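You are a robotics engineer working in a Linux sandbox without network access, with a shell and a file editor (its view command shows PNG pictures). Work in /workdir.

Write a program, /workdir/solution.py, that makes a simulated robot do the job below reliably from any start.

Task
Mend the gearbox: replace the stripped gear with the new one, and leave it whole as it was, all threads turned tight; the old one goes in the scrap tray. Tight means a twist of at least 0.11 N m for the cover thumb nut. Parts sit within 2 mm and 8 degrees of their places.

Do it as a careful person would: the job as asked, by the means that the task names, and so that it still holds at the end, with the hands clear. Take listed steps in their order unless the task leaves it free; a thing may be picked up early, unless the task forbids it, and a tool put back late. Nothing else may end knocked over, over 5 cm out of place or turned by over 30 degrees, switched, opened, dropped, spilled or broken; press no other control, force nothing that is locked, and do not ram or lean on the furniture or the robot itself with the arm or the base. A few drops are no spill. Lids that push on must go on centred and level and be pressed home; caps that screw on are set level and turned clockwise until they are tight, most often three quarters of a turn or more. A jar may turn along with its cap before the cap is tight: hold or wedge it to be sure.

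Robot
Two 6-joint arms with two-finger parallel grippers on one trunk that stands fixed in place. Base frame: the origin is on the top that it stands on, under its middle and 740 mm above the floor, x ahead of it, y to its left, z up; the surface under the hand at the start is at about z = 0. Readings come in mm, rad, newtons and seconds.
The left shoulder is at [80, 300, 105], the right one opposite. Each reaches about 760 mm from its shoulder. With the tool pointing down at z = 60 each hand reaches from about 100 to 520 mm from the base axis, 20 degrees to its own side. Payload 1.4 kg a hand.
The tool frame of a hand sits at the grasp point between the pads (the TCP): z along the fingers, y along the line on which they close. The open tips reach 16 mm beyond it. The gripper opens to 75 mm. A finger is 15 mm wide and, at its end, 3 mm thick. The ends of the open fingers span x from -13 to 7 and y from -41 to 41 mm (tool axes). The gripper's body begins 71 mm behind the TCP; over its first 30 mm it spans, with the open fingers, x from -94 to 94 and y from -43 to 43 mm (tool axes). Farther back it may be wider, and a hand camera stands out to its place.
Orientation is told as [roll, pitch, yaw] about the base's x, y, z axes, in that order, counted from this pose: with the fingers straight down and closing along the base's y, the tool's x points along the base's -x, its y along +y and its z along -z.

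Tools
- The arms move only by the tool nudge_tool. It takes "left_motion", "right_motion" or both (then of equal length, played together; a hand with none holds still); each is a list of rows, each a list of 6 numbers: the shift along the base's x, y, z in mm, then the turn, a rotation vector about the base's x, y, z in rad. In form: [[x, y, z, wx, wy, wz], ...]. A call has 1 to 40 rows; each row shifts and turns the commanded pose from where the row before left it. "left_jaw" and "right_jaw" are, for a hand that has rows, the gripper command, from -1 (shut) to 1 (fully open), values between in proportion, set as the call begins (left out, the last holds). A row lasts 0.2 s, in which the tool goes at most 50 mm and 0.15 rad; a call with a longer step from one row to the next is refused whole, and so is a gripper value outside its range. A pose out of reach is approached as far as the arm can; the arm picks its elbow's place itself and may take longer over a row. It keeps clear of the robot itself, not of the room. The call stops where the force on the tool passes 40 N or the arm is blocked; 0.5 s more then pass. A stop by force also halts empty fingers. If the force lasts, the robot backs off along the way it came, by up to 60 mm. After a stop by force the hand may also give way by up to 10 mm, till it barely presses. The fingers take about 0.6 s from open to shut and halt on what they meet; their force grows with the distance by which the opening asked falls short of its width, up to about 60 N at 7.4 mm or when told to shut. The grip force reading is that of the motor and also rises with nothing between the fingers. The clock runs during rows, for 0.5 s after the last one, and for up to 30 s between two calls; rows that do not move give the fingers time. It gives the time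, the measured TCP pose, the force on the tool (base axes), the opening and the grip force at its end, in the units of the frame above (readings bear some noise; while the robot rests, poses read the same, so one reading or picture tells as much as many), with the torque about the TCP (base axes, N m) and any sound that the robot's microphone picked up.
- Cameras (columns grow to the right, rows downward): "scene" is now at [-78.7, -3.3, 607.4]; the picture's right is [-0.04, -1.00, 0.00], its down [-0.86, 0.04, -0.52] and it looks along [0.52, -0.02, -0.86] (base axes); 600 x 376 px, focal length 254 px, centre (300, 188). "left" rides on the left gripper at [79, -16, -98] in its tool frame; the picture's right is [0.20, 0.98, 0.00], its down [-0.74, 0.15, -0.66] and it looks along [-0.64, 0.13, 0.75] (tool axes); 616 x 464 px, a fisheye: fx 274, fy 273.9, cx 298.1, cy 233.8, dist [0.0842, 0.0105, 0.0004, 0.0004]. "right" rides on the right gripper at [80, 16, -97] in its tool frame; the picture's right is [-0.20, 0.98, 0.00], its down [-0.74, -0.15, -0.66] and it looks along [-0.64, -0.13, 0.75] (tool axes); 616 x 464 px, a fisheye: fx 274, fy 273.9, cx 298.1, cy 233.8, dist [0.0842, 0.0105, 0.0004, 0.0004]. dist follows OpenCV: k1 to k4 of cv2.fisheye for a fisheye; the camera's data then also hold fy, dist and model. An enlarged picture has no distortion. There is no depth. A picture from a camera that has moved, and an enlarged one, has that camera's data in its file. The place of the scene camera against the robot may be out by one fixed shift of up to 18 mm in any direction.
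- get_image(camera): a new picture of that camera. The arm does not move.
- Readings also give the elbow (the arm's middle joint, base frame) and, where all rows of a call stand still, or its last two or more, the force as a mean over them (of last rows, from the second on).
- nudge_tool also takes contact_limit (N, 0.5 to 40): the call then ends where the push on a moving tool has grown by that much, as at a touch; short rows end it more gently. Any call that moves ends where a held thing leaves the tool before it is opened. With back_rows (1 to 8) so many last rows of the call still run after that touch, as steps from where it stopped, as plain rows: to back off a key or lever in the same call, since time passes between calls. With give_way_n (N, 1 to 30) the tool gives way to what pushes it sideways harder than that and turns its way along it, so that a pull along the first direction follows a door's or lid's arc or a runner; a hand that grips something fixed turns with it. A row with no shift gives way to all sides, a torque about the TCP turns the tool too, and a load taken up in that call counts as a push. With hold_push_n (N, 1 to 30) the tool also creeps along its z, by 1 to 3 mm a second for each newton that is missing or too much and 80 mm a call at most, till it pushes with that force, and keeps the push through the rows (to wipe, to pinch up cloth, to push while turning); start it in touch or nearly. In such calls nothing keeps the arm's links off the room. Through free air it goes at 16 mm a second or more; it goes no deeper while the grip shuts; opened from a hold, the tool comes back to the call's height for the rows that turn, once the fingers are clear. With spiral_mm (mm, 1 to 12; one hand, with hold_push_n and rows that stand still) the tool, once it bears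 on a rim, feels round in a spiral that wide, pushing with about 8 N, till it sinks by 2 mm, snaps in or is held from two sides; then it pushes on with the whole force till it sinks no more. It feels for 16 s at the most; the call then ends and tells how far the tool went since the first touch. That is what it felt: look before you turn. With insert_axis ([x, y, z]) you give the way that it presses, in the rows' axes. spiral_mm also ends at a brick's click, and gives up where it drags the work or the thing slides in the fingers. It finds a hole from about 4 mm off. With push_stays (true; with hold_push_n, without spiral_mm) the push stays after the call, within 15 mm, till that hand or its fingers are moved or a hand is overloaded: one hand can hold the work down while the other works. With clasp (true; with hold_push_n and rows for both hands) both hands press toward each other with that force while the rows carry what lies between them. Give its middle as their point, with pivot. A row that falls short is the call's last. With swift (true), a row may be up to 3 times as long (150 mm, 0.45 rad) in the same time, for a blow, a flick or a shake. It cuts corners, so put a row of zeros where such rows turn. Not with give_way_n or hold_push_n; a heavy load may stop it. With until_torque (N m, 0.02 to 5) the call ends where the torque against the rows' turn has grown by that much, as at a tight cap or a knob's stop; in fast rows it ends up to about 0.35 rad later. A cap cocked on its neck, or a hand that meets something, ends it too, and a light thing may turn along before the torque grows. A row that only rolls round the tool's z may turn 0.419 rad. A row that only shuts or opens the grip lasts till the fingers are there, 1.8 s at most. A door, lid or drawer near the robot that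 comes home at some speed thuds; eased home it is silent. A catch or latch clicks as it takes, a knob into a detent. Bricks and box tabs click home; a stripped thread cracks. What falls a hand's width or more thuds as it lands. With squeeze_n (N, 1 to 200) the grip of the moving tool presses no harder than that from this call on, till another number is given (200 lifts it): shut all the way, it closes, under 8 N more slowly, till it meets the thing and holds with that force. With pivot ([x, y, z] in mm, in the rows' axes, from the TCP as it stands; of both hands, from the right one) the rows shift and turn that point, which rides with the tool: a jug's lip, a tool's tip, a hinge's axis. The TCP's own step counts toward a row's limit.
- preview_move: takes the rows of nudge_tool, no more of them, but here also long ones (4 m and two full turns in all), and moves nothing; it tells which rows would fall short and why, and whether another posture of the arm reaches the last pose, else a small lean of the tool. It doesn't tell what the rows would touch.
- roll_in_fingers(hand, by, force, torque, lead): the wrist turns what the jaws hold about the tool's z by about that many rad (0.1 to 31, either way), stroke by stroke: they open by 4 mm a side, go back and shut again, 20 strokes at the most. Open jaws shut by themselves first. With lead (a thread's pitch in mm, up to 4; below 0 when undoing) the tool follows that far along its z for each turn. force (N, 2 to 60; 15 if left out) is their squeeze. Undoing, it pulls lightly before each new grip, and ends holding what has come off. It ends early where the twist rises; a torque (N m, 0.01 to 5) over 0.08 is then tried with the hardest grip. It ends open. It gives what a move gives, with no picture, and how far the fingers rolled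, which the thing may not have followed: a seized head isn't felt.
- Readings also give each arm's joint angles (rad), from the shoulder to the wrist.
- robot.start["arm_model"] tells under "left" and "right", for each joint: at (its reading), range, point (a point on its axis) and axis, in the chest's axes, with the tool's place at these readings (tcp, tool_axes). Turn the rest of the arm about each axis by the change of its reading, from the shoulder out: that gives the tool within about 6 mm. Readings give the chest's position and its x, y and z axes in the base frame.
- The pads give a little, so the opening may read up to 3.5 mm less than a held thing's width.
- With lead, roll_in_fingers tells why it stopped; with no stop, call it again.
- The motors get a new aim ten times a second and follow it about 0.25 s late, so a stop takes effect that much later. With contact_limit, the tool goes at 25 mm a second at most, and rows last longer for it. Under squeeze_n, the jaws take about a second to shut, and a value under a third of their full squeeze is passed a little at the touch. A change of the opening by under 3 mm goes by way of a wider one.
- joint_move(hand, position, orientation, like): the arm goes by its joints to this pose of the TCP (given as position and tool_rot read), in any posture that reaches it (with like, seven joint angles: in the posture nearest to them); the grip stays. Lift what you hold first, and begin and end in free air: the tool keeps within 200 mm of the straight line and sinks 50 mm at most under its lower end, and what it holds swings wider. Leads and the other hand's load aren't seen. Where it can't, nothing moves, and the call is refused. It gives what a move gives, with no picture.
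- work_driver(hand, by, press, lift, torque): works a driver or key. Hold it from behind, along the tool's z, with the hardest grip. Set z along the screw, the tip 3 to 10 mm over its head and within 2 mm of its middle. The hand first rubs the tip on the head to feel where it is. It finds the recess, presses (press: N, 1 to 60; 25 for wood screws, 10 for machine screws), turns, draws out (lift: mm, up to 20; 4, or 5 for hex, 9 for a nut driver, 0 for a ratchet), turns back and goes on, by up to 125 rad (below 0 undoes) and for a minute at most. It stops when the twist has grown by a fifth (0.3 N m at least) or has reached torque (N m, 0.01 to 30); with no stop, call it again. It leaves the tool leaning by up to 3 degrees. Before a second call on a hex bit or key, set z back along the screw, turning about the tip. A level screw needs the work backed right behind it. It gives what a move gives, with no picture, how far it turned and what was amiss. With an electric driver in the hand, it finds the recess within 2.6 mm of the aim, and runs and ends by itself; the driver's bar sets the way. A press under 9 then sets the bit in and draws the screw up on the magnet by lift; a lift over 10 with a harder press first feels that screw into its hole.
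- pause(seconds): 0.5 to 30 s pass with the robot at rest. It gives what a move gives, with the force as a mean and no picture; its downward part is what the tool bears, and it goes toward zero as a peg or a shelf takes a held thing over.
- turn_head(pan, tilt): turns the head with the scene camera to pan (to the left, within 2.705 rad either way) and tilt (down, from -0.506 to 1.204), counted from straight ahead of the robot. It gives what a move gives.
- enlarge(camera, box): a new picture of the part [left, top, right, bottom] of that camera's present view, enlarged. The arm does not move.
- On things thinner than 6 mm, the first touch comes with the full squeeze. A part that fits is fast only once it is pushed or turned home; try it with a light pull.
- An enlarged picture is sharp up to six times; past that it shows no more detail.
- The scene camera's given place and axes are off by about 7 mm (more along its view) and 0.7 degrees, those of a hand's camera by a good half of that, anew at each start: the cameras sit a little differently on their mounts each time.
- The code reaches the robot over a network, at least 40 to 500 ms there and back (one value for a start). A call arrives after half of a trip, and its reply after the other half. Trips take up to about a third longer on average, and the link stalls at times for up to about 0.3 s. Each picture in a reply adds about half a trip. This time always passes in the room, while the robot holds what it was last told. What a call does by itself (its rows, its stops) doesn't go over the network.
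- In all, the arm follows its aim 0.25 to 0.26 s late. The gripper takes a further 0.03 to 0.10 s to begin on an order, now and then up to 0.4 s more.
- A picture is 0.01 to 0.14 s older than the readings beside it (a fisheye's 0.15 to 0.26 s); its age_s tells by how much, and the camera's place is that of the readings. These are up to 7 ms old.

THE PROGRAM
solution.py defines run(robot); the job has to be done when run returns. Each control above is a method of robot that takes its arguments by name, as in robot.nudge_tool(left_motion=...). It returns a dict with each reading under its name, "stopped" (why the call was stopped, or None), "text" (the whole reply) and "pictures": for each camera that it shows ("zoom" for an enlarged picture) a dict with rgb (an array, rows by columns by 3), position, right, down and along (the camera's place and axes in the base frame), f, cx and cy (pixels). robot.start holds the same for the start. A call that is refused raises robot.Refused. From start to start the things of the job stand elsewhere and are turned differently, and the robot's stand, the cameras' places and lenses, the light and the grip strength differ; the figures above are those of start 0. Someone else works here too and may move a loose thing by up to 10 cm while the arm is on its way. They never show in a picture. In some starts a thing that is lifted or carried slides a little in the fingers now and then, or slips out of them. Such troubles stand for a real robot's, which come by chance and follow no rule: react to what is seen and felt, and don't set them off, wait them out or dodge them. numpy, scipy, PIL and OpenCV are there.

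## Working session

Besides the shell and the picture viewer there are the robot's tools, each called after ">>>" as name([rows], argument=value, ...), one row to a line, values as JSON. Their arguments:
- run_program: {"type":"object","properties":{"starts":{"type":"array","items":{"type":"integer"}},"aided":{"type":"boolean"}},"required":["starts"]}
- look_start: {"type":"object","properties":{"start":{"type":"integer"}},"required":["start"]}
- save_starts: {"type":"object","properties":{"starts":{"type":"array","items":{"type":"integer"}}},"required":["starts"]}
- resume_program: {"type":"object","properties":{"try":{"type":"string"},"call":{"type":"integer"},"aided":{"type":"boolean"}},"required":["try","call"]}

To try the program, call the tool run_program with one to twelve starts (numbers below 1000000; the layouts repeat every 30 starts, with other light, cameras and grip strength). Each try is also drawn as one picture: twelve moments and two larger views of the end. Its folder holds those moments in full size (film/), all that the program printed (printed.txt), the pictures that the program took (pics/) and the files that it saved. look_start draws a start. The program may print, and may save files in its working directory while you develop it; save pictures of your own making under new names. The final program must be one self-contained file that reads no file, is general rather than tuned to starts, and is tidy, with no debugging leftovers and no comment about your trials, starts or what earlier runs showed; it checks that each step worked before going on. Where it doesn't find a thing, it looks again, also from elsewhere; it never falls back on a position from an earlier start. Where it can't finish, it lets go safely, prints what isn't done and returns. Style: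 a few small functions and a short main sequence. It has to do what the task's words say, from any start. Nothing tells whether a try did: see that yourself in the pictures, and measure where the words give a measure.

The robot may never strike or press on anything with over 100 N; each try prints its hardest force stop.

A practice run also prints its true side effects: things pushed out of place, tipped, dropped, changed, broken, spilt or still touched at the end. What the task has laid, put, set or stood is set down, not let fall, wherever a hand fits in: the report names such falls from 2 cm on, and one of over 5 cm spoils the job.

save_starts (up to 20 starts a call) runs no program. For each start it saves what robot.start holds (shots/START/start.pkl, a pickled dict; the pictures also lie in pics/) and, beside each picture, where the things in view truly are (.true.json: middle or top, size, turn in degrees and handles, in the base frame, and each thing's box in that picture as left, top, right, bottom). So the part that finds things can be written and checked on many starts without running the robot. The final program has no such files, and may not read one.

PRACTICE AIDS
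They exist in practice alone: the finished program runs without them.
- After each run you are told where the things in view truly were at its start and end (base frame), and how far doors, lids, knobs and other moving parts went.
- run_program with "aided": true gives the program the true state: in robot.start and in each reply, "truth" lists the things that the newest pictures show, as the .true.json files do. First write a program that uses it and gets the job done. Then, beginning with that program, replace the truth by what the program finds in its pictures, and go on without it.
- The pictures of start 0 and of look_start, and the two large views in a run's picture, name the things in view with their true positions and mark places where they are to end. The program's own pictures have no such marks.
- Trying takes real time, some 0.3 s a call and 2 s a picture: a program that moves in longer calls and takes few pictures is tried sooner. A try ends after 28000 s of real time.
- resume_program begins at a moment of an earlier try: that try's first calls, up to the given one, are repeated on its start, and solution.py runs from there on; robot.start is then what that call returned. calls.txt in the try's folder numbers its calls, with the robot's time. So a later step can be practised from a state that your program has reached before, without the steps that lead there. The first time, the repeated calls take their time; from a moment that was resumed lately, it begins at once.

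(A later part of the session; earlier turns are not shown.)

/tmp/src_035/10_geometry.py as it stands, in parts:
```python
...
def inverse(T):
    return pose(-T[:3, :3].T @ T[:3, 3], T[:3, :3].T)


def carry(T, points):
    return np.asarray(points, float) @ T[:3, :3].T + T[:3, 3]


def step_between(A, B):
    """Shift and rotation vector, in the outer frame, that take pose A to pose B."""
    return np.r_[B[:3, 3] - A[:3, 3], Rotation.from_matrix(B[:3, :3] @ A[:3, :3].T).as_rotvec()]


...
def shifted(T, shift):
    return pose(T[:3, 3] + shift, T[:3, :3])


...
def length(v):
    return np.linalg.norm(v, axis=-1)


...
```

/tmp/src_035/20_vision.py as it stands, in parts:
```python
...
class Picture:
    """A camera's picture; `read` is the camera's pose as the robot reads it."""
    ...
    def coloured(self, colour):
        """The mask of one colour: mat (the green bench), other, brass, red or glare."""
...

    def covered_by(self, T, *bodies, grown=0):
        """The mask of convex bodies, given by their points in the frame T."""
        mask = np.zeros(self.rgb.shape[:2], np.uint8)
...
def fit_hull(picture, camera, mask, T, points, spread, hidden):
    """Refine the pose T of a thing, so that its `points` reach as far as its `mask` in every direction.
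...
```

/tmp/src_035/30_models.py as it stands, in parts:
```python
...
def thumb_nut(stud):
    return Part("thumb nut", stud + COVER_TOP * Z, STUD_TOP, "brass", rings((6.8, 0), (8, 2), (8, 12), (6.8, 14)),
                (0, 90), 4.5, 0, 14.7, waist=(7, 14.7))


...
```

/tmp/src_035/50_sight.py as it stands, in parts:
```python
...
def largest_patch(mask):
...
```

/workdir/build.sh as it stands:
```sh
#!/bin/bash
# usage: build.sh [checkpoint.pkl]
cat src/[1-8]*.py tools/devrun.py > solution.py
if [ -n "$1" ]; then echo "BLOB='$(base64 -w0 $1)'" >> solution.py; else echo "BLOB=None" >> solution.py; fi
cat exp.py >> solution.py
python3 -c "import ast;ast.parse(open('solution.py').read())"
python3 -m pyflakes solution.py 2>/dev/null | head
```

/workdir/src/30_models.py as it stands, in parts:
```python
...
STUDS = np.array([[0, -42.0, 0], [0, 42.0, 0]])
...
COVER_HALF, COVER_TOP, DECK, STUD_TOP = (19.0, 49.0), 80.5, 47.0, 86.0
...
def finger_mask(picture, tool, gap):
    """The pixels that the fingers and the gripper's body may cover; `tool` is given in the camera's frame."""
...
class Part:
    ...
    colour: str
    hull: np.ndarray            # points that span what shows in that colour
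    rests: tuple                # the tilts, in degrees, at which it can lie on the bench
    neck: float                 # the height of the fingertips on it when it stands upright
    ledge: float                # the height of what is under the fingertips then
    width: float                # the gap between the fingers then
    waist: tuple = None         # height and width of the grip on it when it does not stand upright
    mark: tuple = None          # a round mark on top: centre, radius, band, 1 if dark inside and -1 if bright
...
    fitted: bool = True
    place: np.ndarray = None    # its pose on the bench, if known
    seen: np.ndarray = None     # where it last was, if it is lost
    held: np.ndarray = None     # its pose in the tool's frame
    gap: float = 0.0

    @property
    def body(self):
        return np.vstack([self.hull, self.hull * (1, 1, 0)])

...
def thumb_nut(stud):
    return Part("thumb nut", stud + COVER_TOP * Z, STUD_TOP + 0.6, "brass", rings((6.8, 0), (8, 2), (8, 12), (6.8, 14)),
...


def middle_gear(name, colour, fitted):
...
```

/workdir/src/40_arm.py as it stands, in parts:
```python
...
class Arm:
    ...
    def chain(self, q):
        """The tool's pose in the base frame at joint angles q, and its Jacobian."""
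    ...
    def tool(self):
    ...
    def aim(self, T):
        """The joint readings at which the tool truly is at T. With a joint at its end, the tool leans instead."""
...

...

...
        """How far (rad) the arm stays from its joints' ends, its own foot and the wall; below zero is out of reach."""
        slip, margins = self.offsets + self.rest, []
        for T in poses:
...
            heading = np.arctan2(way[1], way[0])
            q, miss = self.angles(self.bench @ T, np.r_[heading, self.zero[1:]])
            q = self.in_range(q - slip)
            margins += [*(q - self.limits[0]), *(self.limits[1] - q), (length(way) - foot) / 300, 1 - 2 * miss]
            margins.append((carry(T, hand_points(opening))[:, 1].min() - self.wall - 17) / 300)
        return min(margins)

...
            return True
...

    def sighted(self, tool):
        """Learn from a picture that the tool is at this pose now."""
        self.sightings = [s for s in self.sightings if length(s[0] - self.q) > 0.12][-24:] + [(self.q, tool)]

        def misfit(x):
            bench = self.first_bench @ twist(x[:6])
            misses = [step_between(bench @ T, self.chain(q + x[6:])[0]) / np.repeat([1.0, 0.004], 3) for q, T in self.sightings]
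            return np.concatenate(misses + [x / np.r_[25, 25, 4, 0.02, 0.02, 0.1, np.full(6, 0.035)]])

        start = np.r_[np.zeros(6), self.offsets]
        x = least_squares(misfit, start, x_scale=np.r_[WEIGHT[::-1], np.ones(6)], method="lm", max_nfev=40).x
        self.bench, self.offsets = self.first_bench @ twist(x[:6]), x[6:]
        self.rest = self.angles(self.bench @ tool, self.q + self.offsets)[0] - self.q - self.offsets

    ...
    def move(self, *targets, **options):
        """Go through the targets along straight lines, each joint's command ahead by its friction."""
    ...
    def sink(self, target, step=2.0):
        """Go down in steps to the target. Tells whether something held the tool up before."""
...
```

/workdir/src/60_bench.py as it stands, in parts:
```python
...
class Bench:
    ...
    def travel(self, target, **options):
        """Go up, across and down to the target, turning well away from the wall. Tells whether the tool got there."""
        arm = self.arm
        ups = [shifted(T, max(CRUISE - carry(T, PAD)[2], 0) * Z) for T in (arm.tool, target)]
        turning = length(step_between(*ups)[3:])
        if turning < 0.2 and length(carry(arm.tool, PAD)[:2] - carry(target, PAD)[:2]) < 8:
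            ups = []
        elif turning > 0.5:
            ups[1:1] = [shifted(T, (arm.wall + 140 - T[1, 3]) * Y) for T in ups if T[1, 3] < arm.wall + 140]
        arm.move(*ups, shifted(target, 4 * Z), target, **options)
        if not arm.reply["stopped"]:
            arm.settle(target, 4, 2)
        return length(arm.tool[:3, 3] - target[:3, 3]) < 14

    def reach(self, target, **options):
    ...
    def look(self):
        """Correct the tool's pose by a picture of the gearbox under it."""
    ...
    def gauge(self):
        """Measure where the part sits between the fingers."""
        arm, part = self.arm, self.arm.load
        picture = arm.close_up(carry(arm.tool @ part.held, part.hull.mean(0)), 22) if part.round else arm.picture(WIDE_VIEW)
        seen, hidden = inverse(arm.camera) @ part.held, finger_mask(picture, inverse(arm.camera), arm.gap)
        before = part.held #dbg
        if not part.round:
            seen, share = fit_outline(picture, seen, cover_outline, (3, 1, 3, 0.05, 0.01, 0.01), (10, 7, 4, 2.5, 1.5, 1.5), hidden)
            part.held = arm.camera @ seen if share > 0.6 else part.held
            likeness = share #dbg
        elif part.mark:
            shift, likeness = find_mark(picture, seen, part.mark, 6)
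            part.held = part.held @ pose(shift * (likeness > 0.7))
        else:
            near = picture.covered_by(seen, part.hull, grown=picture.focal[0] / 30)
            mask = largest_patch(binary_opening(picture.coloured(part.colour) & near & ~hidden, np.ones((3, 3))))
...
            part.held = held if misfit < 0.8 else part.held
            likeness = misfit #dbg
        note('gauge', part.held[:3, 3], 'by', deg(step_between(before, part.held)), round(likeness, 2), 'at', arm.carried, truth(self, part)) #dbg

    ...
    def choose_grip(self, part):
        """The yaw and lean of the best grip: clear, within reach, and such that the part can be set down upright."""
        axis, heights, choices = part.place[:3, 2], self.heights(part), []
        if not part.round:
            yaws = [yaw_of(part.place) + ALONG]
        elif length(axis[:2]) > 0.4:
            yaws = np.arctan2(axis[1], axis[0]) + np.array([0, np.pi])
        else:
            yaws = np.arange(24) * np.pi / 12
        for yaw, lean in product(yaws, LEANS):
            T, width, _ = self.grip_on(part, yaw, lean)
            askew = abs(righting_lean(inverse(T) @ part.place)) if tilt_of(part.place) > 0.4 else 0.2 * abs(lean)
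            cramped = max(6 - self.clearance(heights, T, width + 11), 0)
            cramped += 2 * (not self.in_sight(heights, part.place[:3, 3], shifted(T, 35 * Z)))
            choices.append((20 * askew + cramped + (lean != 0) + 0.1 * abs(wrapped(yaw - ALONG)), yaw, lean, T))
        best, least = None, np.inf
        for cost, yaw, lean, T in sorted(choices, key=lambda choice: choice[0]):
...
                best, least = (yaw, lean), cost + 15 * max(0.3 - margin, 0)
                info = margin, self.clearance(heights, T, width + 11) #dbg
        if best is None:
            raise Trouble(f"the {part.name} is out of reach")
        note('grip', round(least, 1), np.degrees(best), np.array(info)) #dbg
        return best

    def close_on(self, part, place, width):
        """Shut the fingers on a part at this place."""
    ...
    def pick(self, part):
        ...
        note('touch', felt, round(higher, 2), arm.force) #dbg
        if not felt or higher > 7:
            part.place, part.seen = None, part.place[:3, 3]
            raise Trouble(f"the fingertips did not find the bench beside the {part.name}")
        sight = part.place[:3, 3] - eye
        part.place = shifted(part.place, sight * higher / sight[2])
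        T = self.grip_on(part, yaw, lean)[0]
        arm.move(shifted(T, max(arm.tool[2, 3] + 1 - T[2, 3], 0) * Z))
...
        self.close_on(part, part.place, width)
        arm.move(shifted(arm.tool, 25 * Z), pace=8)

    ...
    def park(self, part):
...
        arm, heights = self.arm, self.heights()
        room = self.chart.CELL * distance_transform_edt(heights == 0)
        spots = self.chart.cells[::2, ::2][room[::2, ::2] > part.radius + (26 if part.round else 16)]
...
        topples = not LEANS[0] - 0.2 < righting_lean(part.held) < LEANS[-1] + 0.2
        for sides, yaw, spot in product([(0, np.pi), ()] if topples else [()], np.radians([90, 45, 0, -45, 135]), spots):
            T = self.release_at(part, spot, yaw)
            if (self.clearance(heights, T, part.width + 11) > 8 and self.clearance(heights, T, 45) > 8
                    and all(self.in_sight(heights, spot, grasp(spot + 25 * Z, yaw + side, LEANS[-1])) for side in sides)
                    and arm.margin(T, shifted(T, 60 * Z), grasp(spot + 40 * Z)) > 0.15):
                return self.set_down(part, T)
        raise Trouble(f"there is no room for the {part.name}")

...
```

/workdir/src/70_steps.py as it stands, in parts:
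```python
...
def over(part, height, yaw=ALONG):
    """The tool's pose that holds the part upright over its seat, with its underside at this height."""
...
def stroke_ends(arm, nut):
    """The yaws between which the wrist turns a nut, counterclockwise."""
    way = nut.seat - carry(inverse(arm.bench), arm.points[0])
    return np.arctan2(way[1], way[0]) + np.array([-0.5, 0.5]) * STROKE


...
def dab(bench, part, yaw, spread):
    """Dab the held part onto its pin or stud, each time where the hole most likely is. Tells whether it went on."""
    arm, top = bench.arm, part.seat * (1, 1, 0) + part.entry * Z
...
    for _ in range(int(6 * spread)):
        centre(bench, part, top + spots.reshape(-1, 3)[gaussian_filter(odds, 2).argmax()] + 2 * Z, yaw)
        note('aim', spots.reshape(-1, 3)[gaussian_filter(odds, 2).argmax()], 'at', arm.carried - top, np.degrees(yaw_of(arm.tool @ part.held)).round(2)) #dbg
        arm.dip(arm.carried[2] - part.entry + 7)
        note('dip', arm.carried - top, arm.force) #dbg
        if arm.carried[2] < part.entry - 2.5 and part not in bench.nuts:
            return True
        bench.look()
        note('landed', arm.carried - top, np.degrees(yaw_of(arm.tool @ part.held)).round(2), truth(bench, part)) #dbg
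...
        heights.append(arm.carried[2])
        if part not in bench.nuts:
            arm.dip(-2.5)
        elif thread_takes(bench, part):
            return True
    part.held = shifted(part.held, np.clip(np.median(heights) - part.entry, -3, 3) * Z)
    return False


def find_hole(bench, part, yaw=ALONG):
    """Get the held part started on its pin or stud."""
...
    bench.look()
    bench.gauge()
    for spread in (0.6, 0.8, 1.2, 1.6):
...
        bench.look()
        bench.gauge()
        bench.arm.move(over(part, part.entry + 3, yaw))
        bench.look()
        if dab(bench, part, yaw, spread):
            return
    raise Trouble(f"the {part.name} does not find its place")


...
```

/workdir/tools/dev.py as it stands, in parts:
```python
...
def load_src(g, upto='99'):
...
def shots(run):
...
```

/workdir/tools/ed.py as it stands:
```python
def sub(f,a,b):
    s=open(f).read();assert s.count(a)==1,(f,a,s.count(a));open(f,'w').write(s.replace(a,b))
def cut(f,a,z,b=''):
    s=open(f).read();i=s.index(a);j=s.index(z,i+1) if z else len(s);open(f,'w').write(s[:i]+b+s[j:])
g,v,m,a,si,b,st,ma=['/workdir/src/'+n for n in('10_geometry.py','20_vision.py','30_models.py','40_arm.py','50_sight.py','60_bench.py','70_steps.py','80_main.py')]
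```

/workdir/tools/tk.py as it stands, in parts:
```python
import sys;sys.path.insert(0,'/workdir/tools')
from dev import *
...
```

```bash
cd /workdir; cp -r src /tmp/src_035; cat > /tmp/e.py <<'E'
import sys;sys.path.insert(0,'/workdir/tools')
from ed import *
# reach near the foot
sub(a,'''    def margin(self, *poses, opening=45):''','''    def from_foot(self, point):
        """The level way (base frame) from the arm's first axis to a point."""
        return carry(self.bench, point)[..., :2] - self.points[0, :2]

    def margin(self, *poses, opening=45, foot=125):''')
sub(a,'''            way = (self.bench @ T)[:2, 3] - self.points[0, :2]
''','''            way = self.from_foot(T[:3, 3])
''')
sub(a,'(length(way) - 125) / 300','(length(way) - foot) / 300')
sub(a,'''    def sighted(self, tool):''','''    def misses_itself(self, T):
        """Whether the tool can go down to T without meeting the robot. Near the arm's foot, the robot is asked."""
        if length(self.from_foot(T[:3, 3])) > 150:
            return True
        poses = [self.chain(q)[0] for q in (*np.linspace(self.q, self.aim(shifted(T, 90 * Z)), 5), self.aim(T))]
        rows = [step_between(A, B).tolist() for A, B in zip(poses, poses[1:])]
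        return "fall short" not in self.robot.preview_move(**{f"{self.hand}_motion": rows})["text"]

    def sighted(self, tool):''')
sub(b,'''            margin = self.arm.margin(T, shifted(T, 40 * Z)) if cost < least else 0
            if margin > 0.025 and cost + 15 * max(0.3 - margin, 0) < least:''','''            margin = self.arm.margin(T, shifted(T, 40 * Z), foot=80) if cost < least else 0
            if margin > 0.025 and cost + 15 * max(0.3 - margin, 0) < least and self.arm.misses_itself(T):''')
sub(b,'''        spots = sorted(spots, key=lambda spot: length(spot * (1, 0.8, 0) + (15, 10, 0)))[:500]
''','''        awkward = np.maximum(np.abs(length(arm.from_foot(spots)) - 325) - 100, 0) + np.maximum(arm.wall + 170 - spots[:, 1], 0)
        spots = spots[np.argsort(length(spots * (1, 0.8, 0) + (15, 10, 0)) + 0.7 * awkward)[:500]]
''')
sub(b,'''"""Set the held part down on a free spot near the gearbox; one that will topple needs room for another grip."""''','''"""Set the held part down on a free, handy spot near the gearbox; one that will topple needs room for another grip."""''')
# far reach
sub(b,'''target[:3, 3]) < 8
''','''target[:3, 3]) < 14
''')
sub(b,'''        self.close_on(part, part.place, width)
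''','''        if arm.tool[2, 3] > T[2, 3] + 4:
            arm.sink(shifted(T, Z))
        self.close_on(part, part.place, width)
''')
# gauge
sub(b,'''            plain, tipped = (fit_hull(picture, arm.camera, mask, part.held, part.hull, (3, 1, 3, 0.005, tilt, 0.001), hidden)
                             for tilt in (0.02, 0.3))
            held, misfit = tipped if tipped[1] < plain[1] - 0.12 else plain''','''            plain, tipped = (fit_hull(picture, arm.camera, mask, part.held, part.hull, spread, hidden)
                             for spread in [(3, 0.2, 0.1, 0.005, 0.02, 0.001), (3, 0.2, 1, 0.005, 0.3, 0.001)])
            held, misfit = tipped if tipped[1] < plain[1] - 0.25 else plain''')
sub(m,'''stud + COVER_TOP * Z, STUD_TOP, "brass"''','''stud + COVER_TOP * Z, STUD_TOP + 0.6, "brass"''')
sub(m,'''(0, 90), 4.5, 0, 14.7, waist=(7, 14.7))''','''(0, 90), 4.5, 0, 14.7, waist=(7, 14.7), play=1.7)''')
sub(m,'''    fitted: bool = True
''','''    play: float = 1.0           # about how far off its pin or stud it may be and still go on
    fitted: bool = True
''')
sub(st,'''    spots = 0.2 * np.dstack(np.meshgrid(*[np.arange(-15, 16)] * 2, [0]))
    odds, heights = np.exp(-0.5 * length(spots / (0.7 * spread, spread, 1)) ** 2), []
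''','''    spots = 0.2 * part.play * np.dstack(np.meshgrid(*[np.arange(-15, 16)] * 2, [0]))
    odds, heights = np.exp(-0.5 * (length(spots / (0.8, 1, 1)) / (spread * part.play)) ** 2), []
''')
sub(st,'''        odds *= 1 - 0.7 * np.exp(-2 * length(spots - (arm.carried - top) * (1, 1, 0)) ** 2)
''','''        odds *= 1 - 0.7 * np.exp(-2 * (length(spots - (arm.carried - top) * (1, 1, 0)) / part.play) ** 2)
''')
sub(st,'''    bench.reach(over(part, STUD_TOP + 7, yaw))
    bench.look()
    bench.gauge()
    for spread in (0.6, 0.8, 1.2, 1.6):
        bench.arm.move(over(part, part.entry + 7, yaw), pace=6)''','''    bench.reach(over(part, STUD_TOP + 12, yaw))
    bench.look()
    bench.gauge()
    for spread in (0.6, 0.8, 1.2, 1.6):
        bench.arm.move(over(part, part.entry + 11, yaw), pace=6)''')
sub(st,'''    way = nut.seat - carry(inverse(arm.bench), arm.points[0])
''','''    way = nut.seat - carry(inverse(arm.bench), arm.points[0])
''')
E
python3 /tmp/e.py; ./build.sh; cat > /tmp/g3.py <<'E'
import sys;sys.path.insert(0,'/workdir/tools')
from dev import *
def note(*a):pass
load_src(globals())
R={'thumb nut':[],'new gear':[]}
for d in sorted(glob.glob('runs/03[45]_start*')):
    calls=[int(l.split()[0][1:-1]) for l in open(d+'/notes.txt') if ' gauge ' in l]
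    S={s['call']:s for s in shots(d[5:]+'/../'+d[5:])};last=None
    for c in calls:
        s=S[c]
        if s['load'][0] not in R: continue
        first=last is None or c-last>40;last=c
        if not first: continue
        part=thumb_nut(STUDS[0]) if s['load'][0]=='thumb nut' else middle_gear('new gear','brass',False)
        p=Picture(s['data']);Picture.cast=s['cast'];held=s['load'][1];cam=s['camera']
        hidden=finger_mask(p,inverse(cam),s['gap']);near=p.covered_by(inverse(cam)@held,part.hull,grown=p.focal[0]/30)
        mask=largest_patch(binary_opening(p.coloured('brass')&near&~hidden,np.ones((3,3))))
        r=[fit_hull(p,cam,mask,held,part.hull,sp,hidden) for sp in[(3, 0.2, 0.1, 0.005, 0.02, 0.001), (3, 0.2, 1, 0.005, 0.3, 0.001)]]
        R[s['load'][0]].append([r[0][1],r[1][1],*(r[0][0]-held)[:3,3],np.degrees(step_between(held,r[1][0])[4])])
for k,v in R.items():
    v=np.array(v);print(k,len(v),v.mean(0),v.std(0));print(v[np.argsort(-v[:,0])[:6]])
E
python3 /tmp/g3.py
```

```text
thumb nut 46 [ 0.15  0.12 -0.2  -0.12  0.   -2.68] [0.08 0.06 0.83 0.09 0.01 3.8 ]
[[  0.46   0.41   0.81   0.02   0.     8.64]
 [  0.38   0.13   2.76   0.17   0.02 -11.47]
 [  0.29   0.29   0.88  -0.06   0.    -2.95]
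 [  0.29   0.21  -1.4    0.02  -0.01   7.25]
 [  0.21   0.18  -1.75  -0.32  -0.01  -4.08]
 [  0.21   0.11  -0.96  -0.09   0.02  -8.6 ]]
new gear 25 [ 0.17  0.12  0.48 -0.02  0.   -4.36] [0.1  0.07 0.96 0.11 0.01 3.27]
[[ 0.55  0.43  2.66  0.1   0.03 -5.1 ]
 [ 0.33  0.12  2.33  0.14  0.04 -2.39]
 [ 0.3   0.1  -0.88 -0.06  0.01 11.07]
 [ 0.24  0.18  0.06 -0.27 -0.03 -3.63]
 [ 0.23  0.15 -0.36  0.26  0.03 -5.54]
 [ 0.15  0.11  0.61 -0.18 -0.   -4.63]]
```

```bash
cd /workdir; cat > /tmp/e.py <<'E'
import sys;sys.path.insert(0,'/workdir/tools')
from ed import *
cut(b,'''            plain, tipped = (fit_hull''','''            part.held = held if misfit''','''            plain, slid, tipped = (fit_hull(picture, arm.camera, mask, part.held, part.hull, (3, 0.2, z, 0.005, tilt, 0.001), hidden)
                                   for z, tilt in [(0.1, 0.02), (3, 0.02), (3, 0.3)])
            held, misfit = tipped if tipped[1] < slid[1] - 0.12 else plain
''')
E
python3 /tmp/e.py; ./build.sh; grep -n "plain" -A3 src/60_bench.py
```

```text
256:            plain, slid, tipped = (fit_hull(picture, arm.camera, mask, part.held, part.hull, (3, 0.2, z, 0.005, tilt, 0.001), hidden)
257-                                   for z, tilt in [(0.1, 0.02), (3, 0.02), (3, 0.3)])
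258:            held, misfit = tipped if tipped[1] < slid[1] - 0.12 else plain
259-            part.held = held if misfit < 0.8 else part.held
260-            likeness = misfit #dbg
261-        note('gauge', part.held[:3, 3], 'by', deg(step_between(before, part.held)), round(likeness, 2), 'at', arm.carried, truth(self, part)) #dbg
```

>>> run_program(starts=[37,46,57,31,34,38,40,44,47,56,58,53], aided=true)

```text
start 37: the program ran to its end; ended at 1002 s after 515 calls; force stops 0; side effects: none; picture: runs/037_start37/film.png
truly, at the start (base frame, mm): new gear middle [459.0, 27.0, 7.0], turned -96.0 degrees; steel output gear middle [337.0, -228.0, 73.0], turned -90.0 degrees; gear cover middle [337.0, -208.0, 64.0], turned -90.0 degrees; cover thumb nut middle [337.0, -166.0, 87.0], turned -90.0 degrees; cover thumb nut middle [337.0, -250.0, 87.0], turned -90.0 degrees; scrap tray top [381.0, -353.0, 4.0], turned 18.0 degrees; white signal plug middle [415.0, 279.0, 5.0], turned -90.0 degrees; red signal plug middle [415.0, 325.0, 5.0], turned -90.0 degrees; white signal plug middle [415.0, 235.0, 5.0], turned -90.0 degrees; scrap tray middle [381.0, -353.0, 11.0], turned 18.0 degrees; white signal lead middle [314.0, 257.0, 2.0]; yellow signal plug middle [415.0, 189.0, 5.0], turned -90.0 degrees; yellow signal plug middle [415.0, 145.0, 5.0], turned -90.0 degrees; yellow signal lead middle [314.0, 167.0, 2.0]; servo leaflet middle [606.0, -213.0, 133.0], turned -89.0 degrees; wiring chart middle [646.0, 392.0, 133.0], turned -90.0 degrees
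truly, at the end (base frame, mm): new gear middle [337.0, -209.0, 62.0], turned -79.0 degrees; steel output gear middle [337.0, -228.0, 73.0], turned -90.0 degrees; gear cover middle [337.0, -208.0, 64.0], turned -90.0 degrees; cover thumb nut middle [337.0, -166.0, 87.0], turned 164.0 degrees; cover thumb nut middle [337.0, -250.0, 87.0], turned -104.0 degrees; stripped gear middle [379.0, -353.0, 11.0], turned -90.0 degrees; scrap tray top [381.0, -353.0, 4.0], turned 18.0 degrees; scrap tray middle [381.0, -353.0, 11.0], turned 18.0 degrees; white signal lead middle [314.0, 257.0, 2.0]; red signal plug middle [415.0, 325.0, 5.0], turned -90.0 degrees; white signal plug middle [415.0, 279.0, 5.0], turned -90.0 degrees; servo leaflet middle [606.0, -213.0, 133.0], turned -89.0 degrees; white signal plug middle [415.0, 235.0, 5.0], turned -90.0 degrees; yellow signal lead middle [314.0, 167.0, 2.0]; yellow signal plug middle [415.0, 189.0, 5.0], turned -90.0 degrees; spare gear block middle [397.0, -48.0, 12.0], turned -90.0 degrees
The gearbox is mended.

start 46: the program ran to its end; ended at 1074 s after 510 calls; force stops 0; side effects: none; picture: runs/037_start46/film.png
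truly, at the start (base frame, mm): new gear middle [262.0, -71.0, 10.0], turned -34.0 degrees; gear cover middle [237.0, -158.0, 64.0], turned -90.0 degrees; cover thumb nut middle [237.0, -116.0, 87.0], turned -90.0 degrees; cover thumb nut middle [237.0, -200.0, 87.0], turned -90.0 degrees; scrap tray top [361.0, -123.0, 4.0], turned 50.0 degrees; white signal plug middle [315.0, 285.0, 5.0], turned -90.0 degrees; white signal plug middle [315.0, 329.0, 5.0], turned -90.0 degrees; yellow signal plug middle [315.0, 239.0, 5.0], turned -90.0 degrees; red signal plug middle [315.0, 375.0, 5.0], turned -90.0 degrees; yellow signal plug middle [315.0, 195.0, 5.0], turned -90.0 degrees; servo leaflet middle [536.0, -164.0, 133.0], turned -90.0 degrees; wiring chart middle [546.0, 442.0, 133.0], turned -90.0 degrees; scrap tray middle [361.0, -123.0, 11.0], turned 50.0 degrees; white signal lead middle [214.0, 307.0, 2.0]; yellow signal lead middle [214.0, 217.0, 2.0]; spare gear block middle [297.0, 2.0, 12.0], turned -90.0 degrees
truly, at the end (base frame, mm): steel output gear middle [237.0, -178.0, 73.0], turned -91.0 degrees; gear cover middle [237.0, -158.0, 64.0], turned -90.0 degrees; cover thumb nut middle [237.0, -116.0, 87.0], turned -111.0 degrees; cover thumb nut middle [237.0, -200.0, 87.0], turned -118.0 degrees; stripped gear middle [364.0, -120.0, 11.0], turned -89.0 degrees; scrap tray top [361.0, -123.0, 4.0], turned 49.0 degrees; red signal plug middle [315.0, 375.0, 5.0], turned -90.0 degrees; white signal plug middle [315.0, 329.0, 5.0], turned -90.0 degrees; white signal plug middle [315.0, 285.0, 5.0], turned -90.0 degrees; white signal lead middle [214.0, 307.0, 2.0]; servo leaflet middle [536.0, -164.0, 133.0], turned -90.0 degrees; yellow signal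 plug middle [315.0, 239.0, 5.0], turned -90.0 degrees; yellow signal lead middle [214.0, 217.0, 2.0]; yellow signal plug middle [315.0, 195.0, 5.0], turned -90.0 degrees; scrap tray middle [361.0, -123.0, 11.0], turned 49.0 degrees; wiring chart middle [546.0, 442.0, 133.0], turned -90.0 degrees
The gearbox is mended.

start 57: the program ran to its end; ended at 1175 s after 593 calls; force stops 0; side effects: none; picture: runs/037_start57/film.png
truly, at the start (base frame, mm): new gear middle [427.0, 121.0, 7.0], turned -153.0 degrees; steel output gear middle [337.0, -128.0, 73.0], turned -90.0 degrees; gear cover middle [337.0, -108.0, 64.0], turned -90.0 degrees; cover thumb nut middle [337.0, -66.0, 87.0], turned -90.0 degrees; cover thumb nut middle [337.0, -150.0, 87.0], turned -90.0 degrees; scrap tray top [194.0, -207.0, 4.0], turned 127.0 degrees; yellow signal plug middle [415.0, 289.0, 5.0], turned -90.0 degrees; white signal plug middle [415.0, 335.0, 5.0], turned -90.0 degrees; yellow signal plug middle [415.0, 245.0, 5.0], turned -90.0 degrees; white signal plug middle [415.0, 379.0, 5.0], turned -90.0 degrees; yellow signal lead middle [314.0, 267.0, 2.0]; white signal lead middle [314.0, 357.0, 2.0]; red signal plug middle [415.0, 425.0, 5.0], turned -90.0 degrees; scrap tray middle [194.0, -207.0, 11.0], turned 127.0 degrees; spare gear block middle [397.0, 52.0, 12.0], turned -90.0 degrees; servo leaflet middle [606.0, -56.0, 133.0], turned -93.0 degrees
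truly, at the end (base frame, mm): new gear middle [337.0, -109.0, 62.0], turned -108.0 degrees; steel output gear middle [337.0, -128.0, 73.0], turned -90.0 degrees; gear cover middle [337.0, -108.0, 64.0], turned -90.0 degrees; cover thumb nut middle [337.0, -66.0, 87.0], turned 169.0 degrees; cover thumb nut middle [337.0, -150.0, 87.0], turned -132.0 degrees; stripped gear middle [191.0, -204.0, 11.0], turned -91.0 degrees; scrap tray top [194.0, -207.0, 4.0], turned 127.0 degrees; white signal lead middle [314.0, 357.0, 2.0]; yellow signal lead middle [314.0, 267.0, 2.0]; white signal plug middle [415.0, 379.0, 5.0], turned -90.0 degrees; white signal plug middle [415.0, 335.0, 5.0], turned -90.0 degrees; red signal plug middle [415.0, 425.0, 5.0], turned -90.0 degrees; yellow signal plug middle [415.0, 289.0, 5.0], turned -90.0 degrees; yellow signal plug middle [415.0, 245.0, 5.0], turned -90.0 degrees; scrap tray middle [194.0, -207.0, 11.0], turned 127.0 degrees; servo leaflet middle [606.0, -56.0, 133.0], turned -93.0 degrees
The gearbox is mended.

start 31: the program ran to its end; ended at 1180 s after 514 calls; force stops 0; side effects: none; picture: runs/037_start31/film.png
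truly, at the start (base frame, mm): new gear middle [325.0, -281.0, 7.0], turned -87.0 degrees; gear cover middle [237.0, -208.0, 64.0], turned -90.0 degrees; cover thumb nut middle [237.0, -166.0, 87.0], turned -90.0 degrees; cover thumb nut middle [237.0, -250.0, 87.0], turned -90.0 degrees; scrap tray top [349.0, -167.0, 4.0], turned -25.0 degrees; white signal plug middle [315.0, 279.0, 5.0], turned -90.0 degrees; servo leaflet middle [535.0, -262.0, 133.0], turned -92.0 degrees; red signal plug middle [315.0, 325.0, 5.0], turned -90.0 degrees; white signal plug middle [315.0, 235.0, 5.0], turned -90.0 degrees; yellow signal plug middle [315.0, 189.0, 5.0], turned -90.0 degrees; wiring chart middle [546.0, 392.0, 133.0], turned -90.0 degrees; scrap tray middle [349.0, -167.0, 11.0], turned -25.0 degrees; yellow signal plug middle [315.0, 145.0, 5.0], turned -90.0 degrees; white signal lead middle [214.0, 257.0, 2.0]; yellow signal lead middle [214.0, 167.0, 2.0]; spare gear block middle [297.0, -48.0, 12.0], turned -90.0 degrees
truly, at the end (base frame, mm): steel output gear middle [237.0, -228.0, 73.0], turned -90.0 degrees; gear cover middle [237.0, -208.0, 64.0], turned -90.0 degrees; cover thumb nut middle [237.0, -166.0, 87.0], turned -116.0 degrees; cover thumb nut middle [237.0, -250.0, 87.0], turned -111.0 degrees; stripped gear middle [350.0, -163.0, 11.0], turned -90.0 degrees; scrap tray top [349.0, -167.0, 4.0], turned -25.0 degrees; servo leaflet middle [535.0, -262.0, 133.0], turned -92.0 degrees; red signal plug middle [315.0, 325.0, 5.0], turned -90.0 degrees; white signal plug middle [315.0, 279.0, 5.0], turned -90.0 degrees; white signal lead middle [214.0, 257.0, 2.0]; scrap tray middle [349.0, -167.0, 11.0], turned -25.0 degrees; white signal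 plug middle [315.0, 235.0, 5.0], turned -90.0 degrees; yellow signal plug middle [315.0, 189.0, 5.0], turned -90.0 degrees; yellow signal lead middle [214.0, 167.0, 2.0]; yellow signal plug middle [315.0, 145.0, 5.0], turned -90.0 degrees; wiring chart middle [546.0, 392.0, 133.0], turned -90.0 degrees
The gearbox is mended.

start 34: the program ran to its end; ended at 1142 s after 572 calls; force stops 0; side effects: none; picture: runs/037_start34/film.png
truly, at the start (base frame, mm): new gear middle [411.0, -67.0, 7.0], turned -128.0 degrees; steel output gear middle [337.0, -128.0, 73.0], turned -90.0 degrees; gear cover middle [337.0, -108.0, 64.0], turned -90.0 degrees; cover thumb nut middle [337.0, -66.0, 87.0], turned -90.0 degrees; cover thumb nut middle [337.0, -150.0, 87.0], turned -90.0 degrees; scrap tray top [186.0, -146.0, 4.0], turned 87.0 degrees; yellow signal plug middle [415.0, 289.0, 5.0], turned -90.0 degrees; white signal plug middle [415.0, 335.0, 5.0], turned -90.0 degrees; yellow signal plug middle [415.0, 245.0, 5.0], turned -90.0 degrees; white signal plug middle [415.0, 379.0, 5.0], turned -90.0 degrees; yellow signal lead middle [314.0, 267.0, 2.0]; white signal lead middle [314.0, 357.0, 2.0]; red signal plug middle [415.0, 425.0, 5.0], turned -90.0 degrees; servo leaflet middle [590.0, -200.0, 133.0], turned -93.0 degrees; spare gear block middle [397.0, 52.0, 12.0], turned -90.0 degrees; scrap tray middle [186.0, -146.0, 11.0], turned 87.0 degrees
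truly, at the end (base frame, mm): new gear middle [337.0, -109.0, 62.0], turned -99.0 degrees; steel output gear middle [337.0, -128.0, 73.0], turned -92.0 degrees; gear cover middle [337.0, -108.0, 64.0], turned -90.0 degrees; cover thumb nut middle [337.0, -66.0, 87.0], turned 25.0 degrees; cover thumb nut middle [337.0, -150.0, 87.0], turned 74.0 degrees; stripped gear middle [185.0, -144.0, 11.0], turned -88.0 degrees; scrap tray top [186.0, -146.0, 4.0], turned 87.0 degrees; white signal lead middle [314.0, 357.0, 2.0]; yellow signal lead middle [314.0, 267.0, 2.0]; white signal plug middle [415.0, 335.0, 5.0], turned -90.0 degrees; white signal plug middle [415.0, 379.0, 5.0], turned -90.0 degrees; yellow signal plug middle [415.0, 289.0, 5.0], turned -90.0 degrees; red signal plug middle [415.0, 425.0, 5.0], turned -90.0 degrees; yellow signal plug middle [415.0, 245.0, 5.0], turned -90.0 degrees; servo leaflet middle [590.0, -200.0, 133.0], turned -93.0 degrees; scrap tray middle [186.0, -146.0, 11.0], turned 87.0 degrees
The gearbox is mended.

start 38: the program ran to its end; ended at 992 s after 510 calls; force stops 0; side effects: none; picture: runs/037_start38/film.png
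truly, at the start (base frame, mm): new gear middle [407.0, -91.0, 7.0], turned -95.0 degrees; steel output gear middle [337.0, -128.0, 73.0], turned -90.0 degrees; gear cover middle [337.0, -108.0, 64.0], turned -90.0 degrees; cover thumb nut middle [337.0, -66.0, 87.0], turned -90.0 degrees; cover thumb nut middle [337.0, -150.0, 87.0], turned -90.0 degrees; scrap tray top [318.0, -356.0, 4.0], turned -100.0 degrees; yellow signal plug middle [415.0, 289.0, 5.0], turned -90.0 degrees; white signal plug middle [415.0, 335.0, 5.0], turned -90.0 degrees; yellow signal plug middle [415.0, 245.0, 5.0], turned -90.0 degrees; white signal plug middle [415.0, 379.0, 5.0], turned -90.0 degrees; yellow signal lead middle [314.0, 267.0, 2.0]; scrap tray middle [318.0, -356.0, 11.0], turned -100.0 degrees; white signal lead middle [314.0, 357.0, 2.0]; red signal plug middle [415.0, 425.0, 5.0], turned -90.0 degrees; spare gear block middle [397.0, 52.0, 12.0], turned -90.0 degrees; wiring chart middle [646.0, 492.0, 133.0], turned -90.0 degrees
truly, at the end (base frame, mm): new gear middle [337.0, -109.0, 62.0], turned 71.0 degrees; steel output gear middle [337.0, -128.0, 73.0], turned -91.0 degrees; gear cover middle [337.0, -108.0, 64.0], turned -90.0 degrees; cover thumb nut middle [337.0, -66.0, 87.0], turned -133.0 degrees; cover thumb nut middle [337.0, -150.0, 87.0], turned -122.0 degrees; stripped gear middle [320.0, -360.0, 11.0], turned -173.0 degrees; scrap tray top [318.0, -356.0, 4.0], turned -100.0 degrees; white signal lead middle [314.0, 357.0, 2.0]; scrap tray middle [318.0, -356.0, 11.0], turned -100.0 degrees; yellow signal lead middle [314.0, 267.0, 2.0]; white signal plug middle [415.0, 335.0, 5.0], turned -90.0 degrees; white signal plug middle [415.0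, 379.0, 5.0], turned -90.0 degrees; yellow signal plug middle [415.0, 289.0, 5.0], turned -90.0 degrees; red signal plug middle [415.0, 425.0, 5.0], turned -90.0 degrees; yellow signal plug middle [415.0, 245.0, 5.0], turned -90.0 degrees; servo leaflet middle [637.0, -60.0, 133.0], turned -93.0 degrees
The gearbox is mended.

start 40: the program ran to its end; ended at 1006 s after 514 calls; force stops 0; side effects: none; picture: runs/037_start40/film.png
truly, at the start (base frame, mm): new gear middle [341.0, 54.0, 7.0], turned -107.0 degrees; steel output gear middle [337.0, -128.0, 73.0], turned -90.0 degrees; gear cover middle [337.0, -108.0, 64.0], turned -90.0 degrees; cover thumb nut middle [337.0, -66.0, 87.0], turned -90.0 degrees; cover thumb nut middle [337.0, -150.0, 87.0], turned -90.0 degrees; scrap tray top [370.0, -242.0, 4.0], turned -65.0 degrees; yellow signal plug middle [415.0, 289.0, 5.0], turned -90.0 degrees; white signal plug middle [415.0, 335.0, 5.0], turned -90.0 degrees; yellow signal plug middle [415.0, 245.0, 5.0], turned -90.0 degrees; scrap tray middle [370.0, -242.0, 11.0], turned -65.0 degrees; white signal plug middle [415.0, 379.0, 5.0], turned -90.0 degrees; yellow signal lead middle [314.0, 267.0, 2.0]; white signal lead middle [314.0, 357.0, 2.0]; red signal plug middle [415.0, 425.0, 5.0], turned -90.0 degrees; spare gear block middle [397.0, 52.0, 12.0], turned -90.0 degrees; wiring chart middle [646.0, 492.0, 133.0], turned -90.0 degrees
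truly, at the end (base frame, mm): new gear middle [337.0, -109.0, 62.0], turned -107.0 degrees; steel output gear middle [337.0, -128.0, 73.0], turned 75.0 degrees; gear cover middle [337.0, -108.0, 64.0], turned -90.0 degrees; cover thumb nut middle [337.0, -66.0, 87.0], turned 173.0 degrees; cover thumb nut middle [337.0, -150.0, 87.0], turned -164.0 degrees; stripped gear middle [372.0, -243.0, 11.0], turned -131.0 degrees; scrap tray top [370.0, -242.0, 4.0], turned -65.0 degrees; white signal lead middle [314.0, 357.0, 2.0]; scrap tray middle [370.0, -242.0, 11.0], turned -65.0 degrees; yellow signal lead middle [314.0, 267.0, 2.0]; white signal plug middle [415.0, 335.0, 5.0], turned -90.0 degrees; white signal plug middle [415.0, 379.0, 5.0], turned -90.0 degrees; yellow signal plug middle [415.0, 289.0, 5.0], turned -90.0 degrees; red signal plug middle [415.0, 425.0, 5.0], turned -90.0 degrees; yellow signal plug middle [415.0, 245.0, 5.0], turned -90.0 degrees; spare gear block middle [397.0, 52.0, 12.0], turned -90.0 degrees
The gearbox is mended.

start 44: the program ran to its end; ended at 954 s after 496 calls; force stops 0; side effects: none; picture: runs/037_start44/film.png
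truly, at the start (base frame, mm): new gear middle [380.0, -103.0, 7.0], turned 93.0 degrees; steel output gear middle [337.0, -228.0, 73.0], turned -90.0 degrees; gear cover middle [337.0, -208.0, 64.0], turned -90.0 degrees; cover thumb nut middle [337.0, -166.0, 87.0], turned -90.0 degrees; cover thumb nut middle [337.0, -250.0, 87.0], turned -90.0 degrees; scrap tray top [228.0, -199.0, 4.0], turned -171.0 degrees; white signal plug middle [415.0, 279.0, 5.0], turned -90.0 degrees; red signal plug middle [415.0, 325.0, 5.0], turned -90.0 degrees; white signal plug middle [415.0, 235.0, 5.0], turned -90.0 degrees; white signal lead middle [314.0, 257.0, 2.0]; yellow signal plug middle [415.0, 189.0, 5.0], turned -90.0 degrees; yellow signal plug middle [415.0, 145.0, 5.0], turned -90.0 degrees; servo leaflet middle [569.0, -214.0, 133.0], turned -86.0 degrees; yellow signal lead middle [314.0, 167.0, 2.0]; scrap tray middle [228.0, -199.0, 11.0], turned -171.0 degrees; wiring chart middle [646.0, 392.0, 133.0], turned -90.0 degrees
truly, at the end (base frame, mm): steel output gear middle [337.0, -228.0, 73.0], turned -115.0 degrees; gear cover middle [337.0, -208.0, 64.0], turned -90.0 degrees; cover thumb nut middle [337.0, -166.0, 87.0], turned -153.0 degrees; cover thumb nut middle [337.0, -250.0, 87.0], turned 5.0 degrees; stripped gear middle [228.0, -197.0, 11.0], turned -91.0 degrees; scrap tray top [228.0, -199.0, 4.0], turned -171.0 degrees; white signal lead middle [314.0, 257.0, 2.0]; servo leaflet middle [569.0, -214.0, 133.0], turned -86.0 degrees; red signal plug middle [415.0, 325.0, 5.0], turned -90.0 degrees; white signal plug middle [415.0, 279.0, 5.0], turned -90.0 degrees; white signal plug middle [415.0, 235.0, 5.0], turned -90.0 degrees; scrap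 tray middle [228.0, -199.0, 11.0], turned -171.0 degrees; yellow signal lead middle [314.0, 167.0, 2.0]; yellow signal plug middle [415.0, 189.0, 5.0], turned -90.0 degrees; spare gear block middle [397.0, -48.0, 12.0], turned -90.0 degrees; yellow signal plug middle [415.0, 145.0, 5.0], turned -90.0 degrees
The gearbox is mended.

start 47: the program ran to its end; ended at 1132 s after 530 calls; force stops 0; side effects: none; picture: runs/037_start47/film.png
truly, at the start (base frame, mm): new gear middle [339.0, -215.0, 7.0], turned 174.0 degrees; steel output gear middle [337.0, -128.0, 73.0], turned -90.0 degrees; gear cover middle [337.0, -108.0, 64.0], turned -90.0 degrees; cover thumb nut middle [337.0, -66.0, 87.0], turned -90.0 degrees; cover thumb nut middle [337.0, -150.0, 87.0], turned -90.0 degrees; scrap tray top [447.0, -146.0, 4.0], turned -25.0 degrees; yellow signal plug middle [415.0, 289.0, 5.0], turned -90.0 degrees; white signal plug middle [415.0, 335.0, 5.0], turned -90.0 degrees; yellow signal plug middle [415.0, 245.0, 5.0], turned -90.0 degrees; white signal plug middle [415.0, 379.0, 5.0], turned -90.0 degrees; yellow signal lead middle [314.0, 267.0, 2.0]; white signal lead middle [314.0, 357.0, 2.0]; red signal plug middle [415.0, 425.0, 5.0], turned -90.0 degrees; scrap tray middle [447.0, -146.0, 11.0], turned -25.0 degrees; spare gear block middle [397.0, 52.0, 12.0], turned -90.0 degrees; wiring chart middle [646.0, 492.0, 133.0], turned -90.0 degrees
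truly, at the end (base frame, mm): steel output gear middle [337.0, -128.0, 73.0], turned -90.0 degrees; gear cover middle [337.0, -108.0, 64.0], turned -90.0 degrees; cover thumb nut middle [337.0, -66.0, 87.0], turned -117.0 degrees; cover thumb nut middle [337.0, -150.0, 87.0], turned 98.0 degrees; stripped gear middle [448.0, -143.0, 11.0], turned -90.0 degrees; scrap tray top [447.0, -146.0, 4.0], turned -25.0 degrees; white signal lead middle [314.0, 357.0, 2.0]; yellow signal lead middle [314.0, 267.0, 2.0]; white signal plug middle [415.0, 335.0, 5.0], turned -90.0 degrees; white signal plug middle [415.0, 379.0, 5.0], turned -90.0 degrees; yellow signal plug middle [415.0, 289.0, 5.0], turned -90.0 degrees; scrap tray middle [447.0, -146.0, 11.0], turned -25.0 degrees; red signal plug middle [415.0, 425.0, 5.0], turned -90.0 degrees; yellow signal plug middle [415.0, 245.0, 5.0], turned -90.0 degrees; servo leaflet middle [630.0, -28.0, 133.0], turned -92.0 degrees; spare gear block middle [397.0, 52.0, 12.0], turned -90.0 degrees
The gearbox is mended.

start 56: the program ran to its end; ended at 1061 s after 521 calls; force stops 0; side effects: none; picture: runs/037_start56/film.png
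truly, at the start (base frame, mm): new gear middle [448.0, 79.0, 7.0], turned -45.0 degrees; steel output gear middle [337.0, -128.0, 73.0], turned -90.0 degrees; gear cover middle [337.0, -108.0, 64.0], turned -90.0 degrees; cover thumb nut middle [337.0, -66.0, 87.0], turned -90.0 degrees; cover thumb nut middle [337.0, -150.0, 87.0], turned -90.0 degrees; scrap tray top [389.0, -275.0, 4.0], turned -129.0 degrees; yellow signal plug middle [415.0, 289.0, 5.0], turned -90.0 degrees; scrap tray middle [389.0, -275.0, 11.0], turned -129.0 degrees; white signal plug middle [415.0, 335.0, 5.0], turned -90.0 degrees; yellow signal plug middle [415.0, 245.0, 5.0], turned -90.0 degrees; white signal plug middle [415.0, 379.0, 5.0], turned -90.0 degrees; yellow signal lead middle [314.0, 267.0, 2.0]; white signal lead middle [314.0, 357.0, 2.0]; red signal plug middle [415.0, 425.0, 5.0], turned -90.0 degrees; spare gear block middle [397.0, 52.0, 12.0], turned -90.0 degrees; servo leaflet middle [635.0, -105.0, 133.0], turned -91.0 degrees
truly, at the end (base frame, mm): new gear middle [337.0, -109.0, 62.0], turned -60.0 degrees; steel output gear middle [337.0, -128.0, 73.0], turned -83.0 degrees; gear cover middle [337.0, -108.0, 64.0], turned -90.0 degrees; cover thumb nut middle [337.0, -66.0, 87.0], turned -159.0 degrees; cover thumb nut middle [337.0, -150.0, 87.0], turned 129.0 degrees; stripped gear middle [388.0, -273.0, 11.0], turned -82.0 degrees; scrap tray top [389.0, -276.0, 4.0], turned -129.0 degrees; scrap tray middle [389.0, -276.0, 11.0], turned -129.0 degrees; white signal lead middle [314.0, 357.0, 2.0]; yellow signal lead middle [314.0, 267.0, 2.0]; white signal plug middle [415.0, 335.0, 5.0], turned -90.0 degrees; white signal plug middle [415.0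, 379.0, 5.0], turned -90.0 degrees; yellow signal plug middle [415.0, 289.0, 5.0], turned -90.0 degrees; red signal plug middle [415.0, 425.0, 5.0], turned -90.0 degrees; yellow signal plug middle [415.0, 245.0, 5.0], turned -90.0 degrees; servo leaflet middle [635.0, -105.0, 133.0], turned -91.0 degrees
The gearbox is mended.

start 58: the program ran to its end; ended at 992 s after 515 calls; force stops 0; side effects: none; picture: runs/037_start58/film.png
truly, at the start (base frame, mm): new gear middle [469.0, 32.0, 7.0], turned -97.0 degrees; steel output gear middle [337.0, -178.0, 73.0], turned -90.0 degrees; gear cover middle [337.0, -158.0, 64.0], turned -90.0 degrees; cover thumb nut middle [337.0, -116.0, 87.0], turned -90.0 degrees; cover thumb nut middle [337.0, -200.0, 87.0], turned -90.0 degrees; scrap tray top [440.0, -300.0, 4.0], turned 150.0 degrees; white signal plug middle [415.0, 285.0, 5.0], turned -90.0 degrees; white signal plug middle [415.0, 329.0, 5.0], turned -90.0 degrees; scrap tray middle [440.0, -300.0, 11.0], turned 150.0 degrees; yellow signal plug middle [415.0, 239.0, 5.0], turned -90.0 degrees; red signal plug middle [415.0, 375.0, 5.0], turned -90.0 degrees; white signal lead middle [314.0, 307.0, 2.0]; yellow signal plug middle [415.0, 195.0, 5.0], turned -90.0 degrees; yellow signal lead middle [314.0, 217.0, 2.0]; servo leaflet middle [641.0, -151.0, 133.0], turned -88.0 degrees; wiring chart middle [646.0, 442.0, 133.0], turned -90.0 degrees
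truly, at the end (base frame, mm): new gear middle [337.0, -159.0, 62.0], turned -80.0 degrees; steel output gear middle [337.0, -178.0, 73.0], turned -89.0 degrees; gear cover middle [337.0, -158.0, 64.0], turned -90.0 degrees; cover thumb nut middle [337.0, -116.0, 87.0], turned -180.0 degrees; cover thumb nut middle [337.0, -200.0, 87.0], turned 118.0 degrees; stripped gear middle [438.0, -301.0, 11.0], turned -90.0 degrees; scrap tray top [440.0, -300.0, 4.0], turned 150.0 degrees; scrap tray middle [440.0, -300.0, 11.0], turned 150.0 degrees; white signal lead middle [314.0, 307.0, 2.0]; red signal plug middle [415.0, 375.0, 5.0], turned -90.0 degrees; white signal plug middle [415.0, 329.0, 5.0], turned -90.0 degrees; yellow signal lead middle [314.0, 217.0, 2.0]; white signal plug middle [415.0, 285.0, 5.0], turned -90.0 degrees; yellow signal plug middle [415.0, 239.0, 5.0], turned -90.0 degrees; yellow signal plug middle [415.0, 195.0, 5.0], turned -90.0 degrees; servo leaflet middle [641.0, -151.0, 133.0], turned -88.0 degrees
The gearbox is mended.

start 53: the program ran to its end; ended at 1052 s after 503 calls; force stops 0; side effects: none; picture: runs/037_start53/film.png
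truly, at the start (base frame, mm): new gear middle [255.0, -46.0, 7.0], turned -114.0 degrees; steel output gear middle [337.0, -128.0, 73.0], turned -90.0 degrees; gear cover middle [337.0, -108.0, 64.0], turned -90.0 degrees; cover thumb nut middle [337.0, -66.0, 87.0], turned -90.0 degrees; cover thumb nut middle [337.0, -150.0, 87.0], turned -90.0 degrees; scrap tray top [357.0, -338.0, 4.0], turned -120.0 degrees; yellow signal plug middle [415.0, 289.0, 5.0], turned -90.0 degrees; white signal plug middle [415.0, 335.0, 5.0], turned -90.0 degrees; yellow signal plug middle [415.0, 245.0, 5.0], turned -90.0 degrees; scrap tray middle [357.0, -338.0, 11.0], turned -120.0 degrees; white signal plug middle [415.0, 379.0, 5.0], turned -90.0 degrees; yellow signal lead middle [314.0, 267.0, 2.0]; white signal lead middle [314.0, 357.0, 2.0]; red signal plug middle [415.0, 425.0, 5.0], turned -90.0 degrees; spare gear block middle [397.0, 52.0, 12.0], turned -90.0 degrees; wiring chart middle [646.0, 492.0, 133.0], turned -90.0 degrees
truly, at the end (base frame, mm): steel output gear middle [337.0, -128.0, 73.0], turned -121.0 degrees; gear cover middle [337.0, -108.0, 64.0], turned -90.0 degrees; cover thumb nut middle [337.0, -66.0, 87.0], turned 172.0 degrees; cover thumb nut middle [337.0, -150.0, 87.0], turned 120.0 degrees; stripped gear middle [361.0, -338.0, 11.0], turned -135.0 degrees; scrap tray top [357.0, -338.0, 4.0], turned -120.0 degrees; scrap tray middle [357.0, -338.0, 11.0], turned -120.0 degrees; white signal lead middle [314.0, 357.0, 2.0]; yellow signal lead middle [314.0, 267.0, 2.0]; white signal plug middle [415.0, 335.0, 5.0], turned -90.0 degrees; white signal plug middle [415.0, 379.0, 5.0], turned -90.0 degrees; yellow signal plug middle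 [415.0, 289.0, 5.0], turned -90.0 degrees; red signal plug middle [415.0, 425.0, 5.0], turned -90.0 degrees; yellow signal plug middle [415.0, 245.0, 5.0], turned -90.0 degrees; servo leaflet middle [637.0, -77.0, 133.0], turned -91.0 degrees; spare gear block middle [397.0, 52.0, 12.0], turned -90.0 degrees
The gearbox is mended.
```

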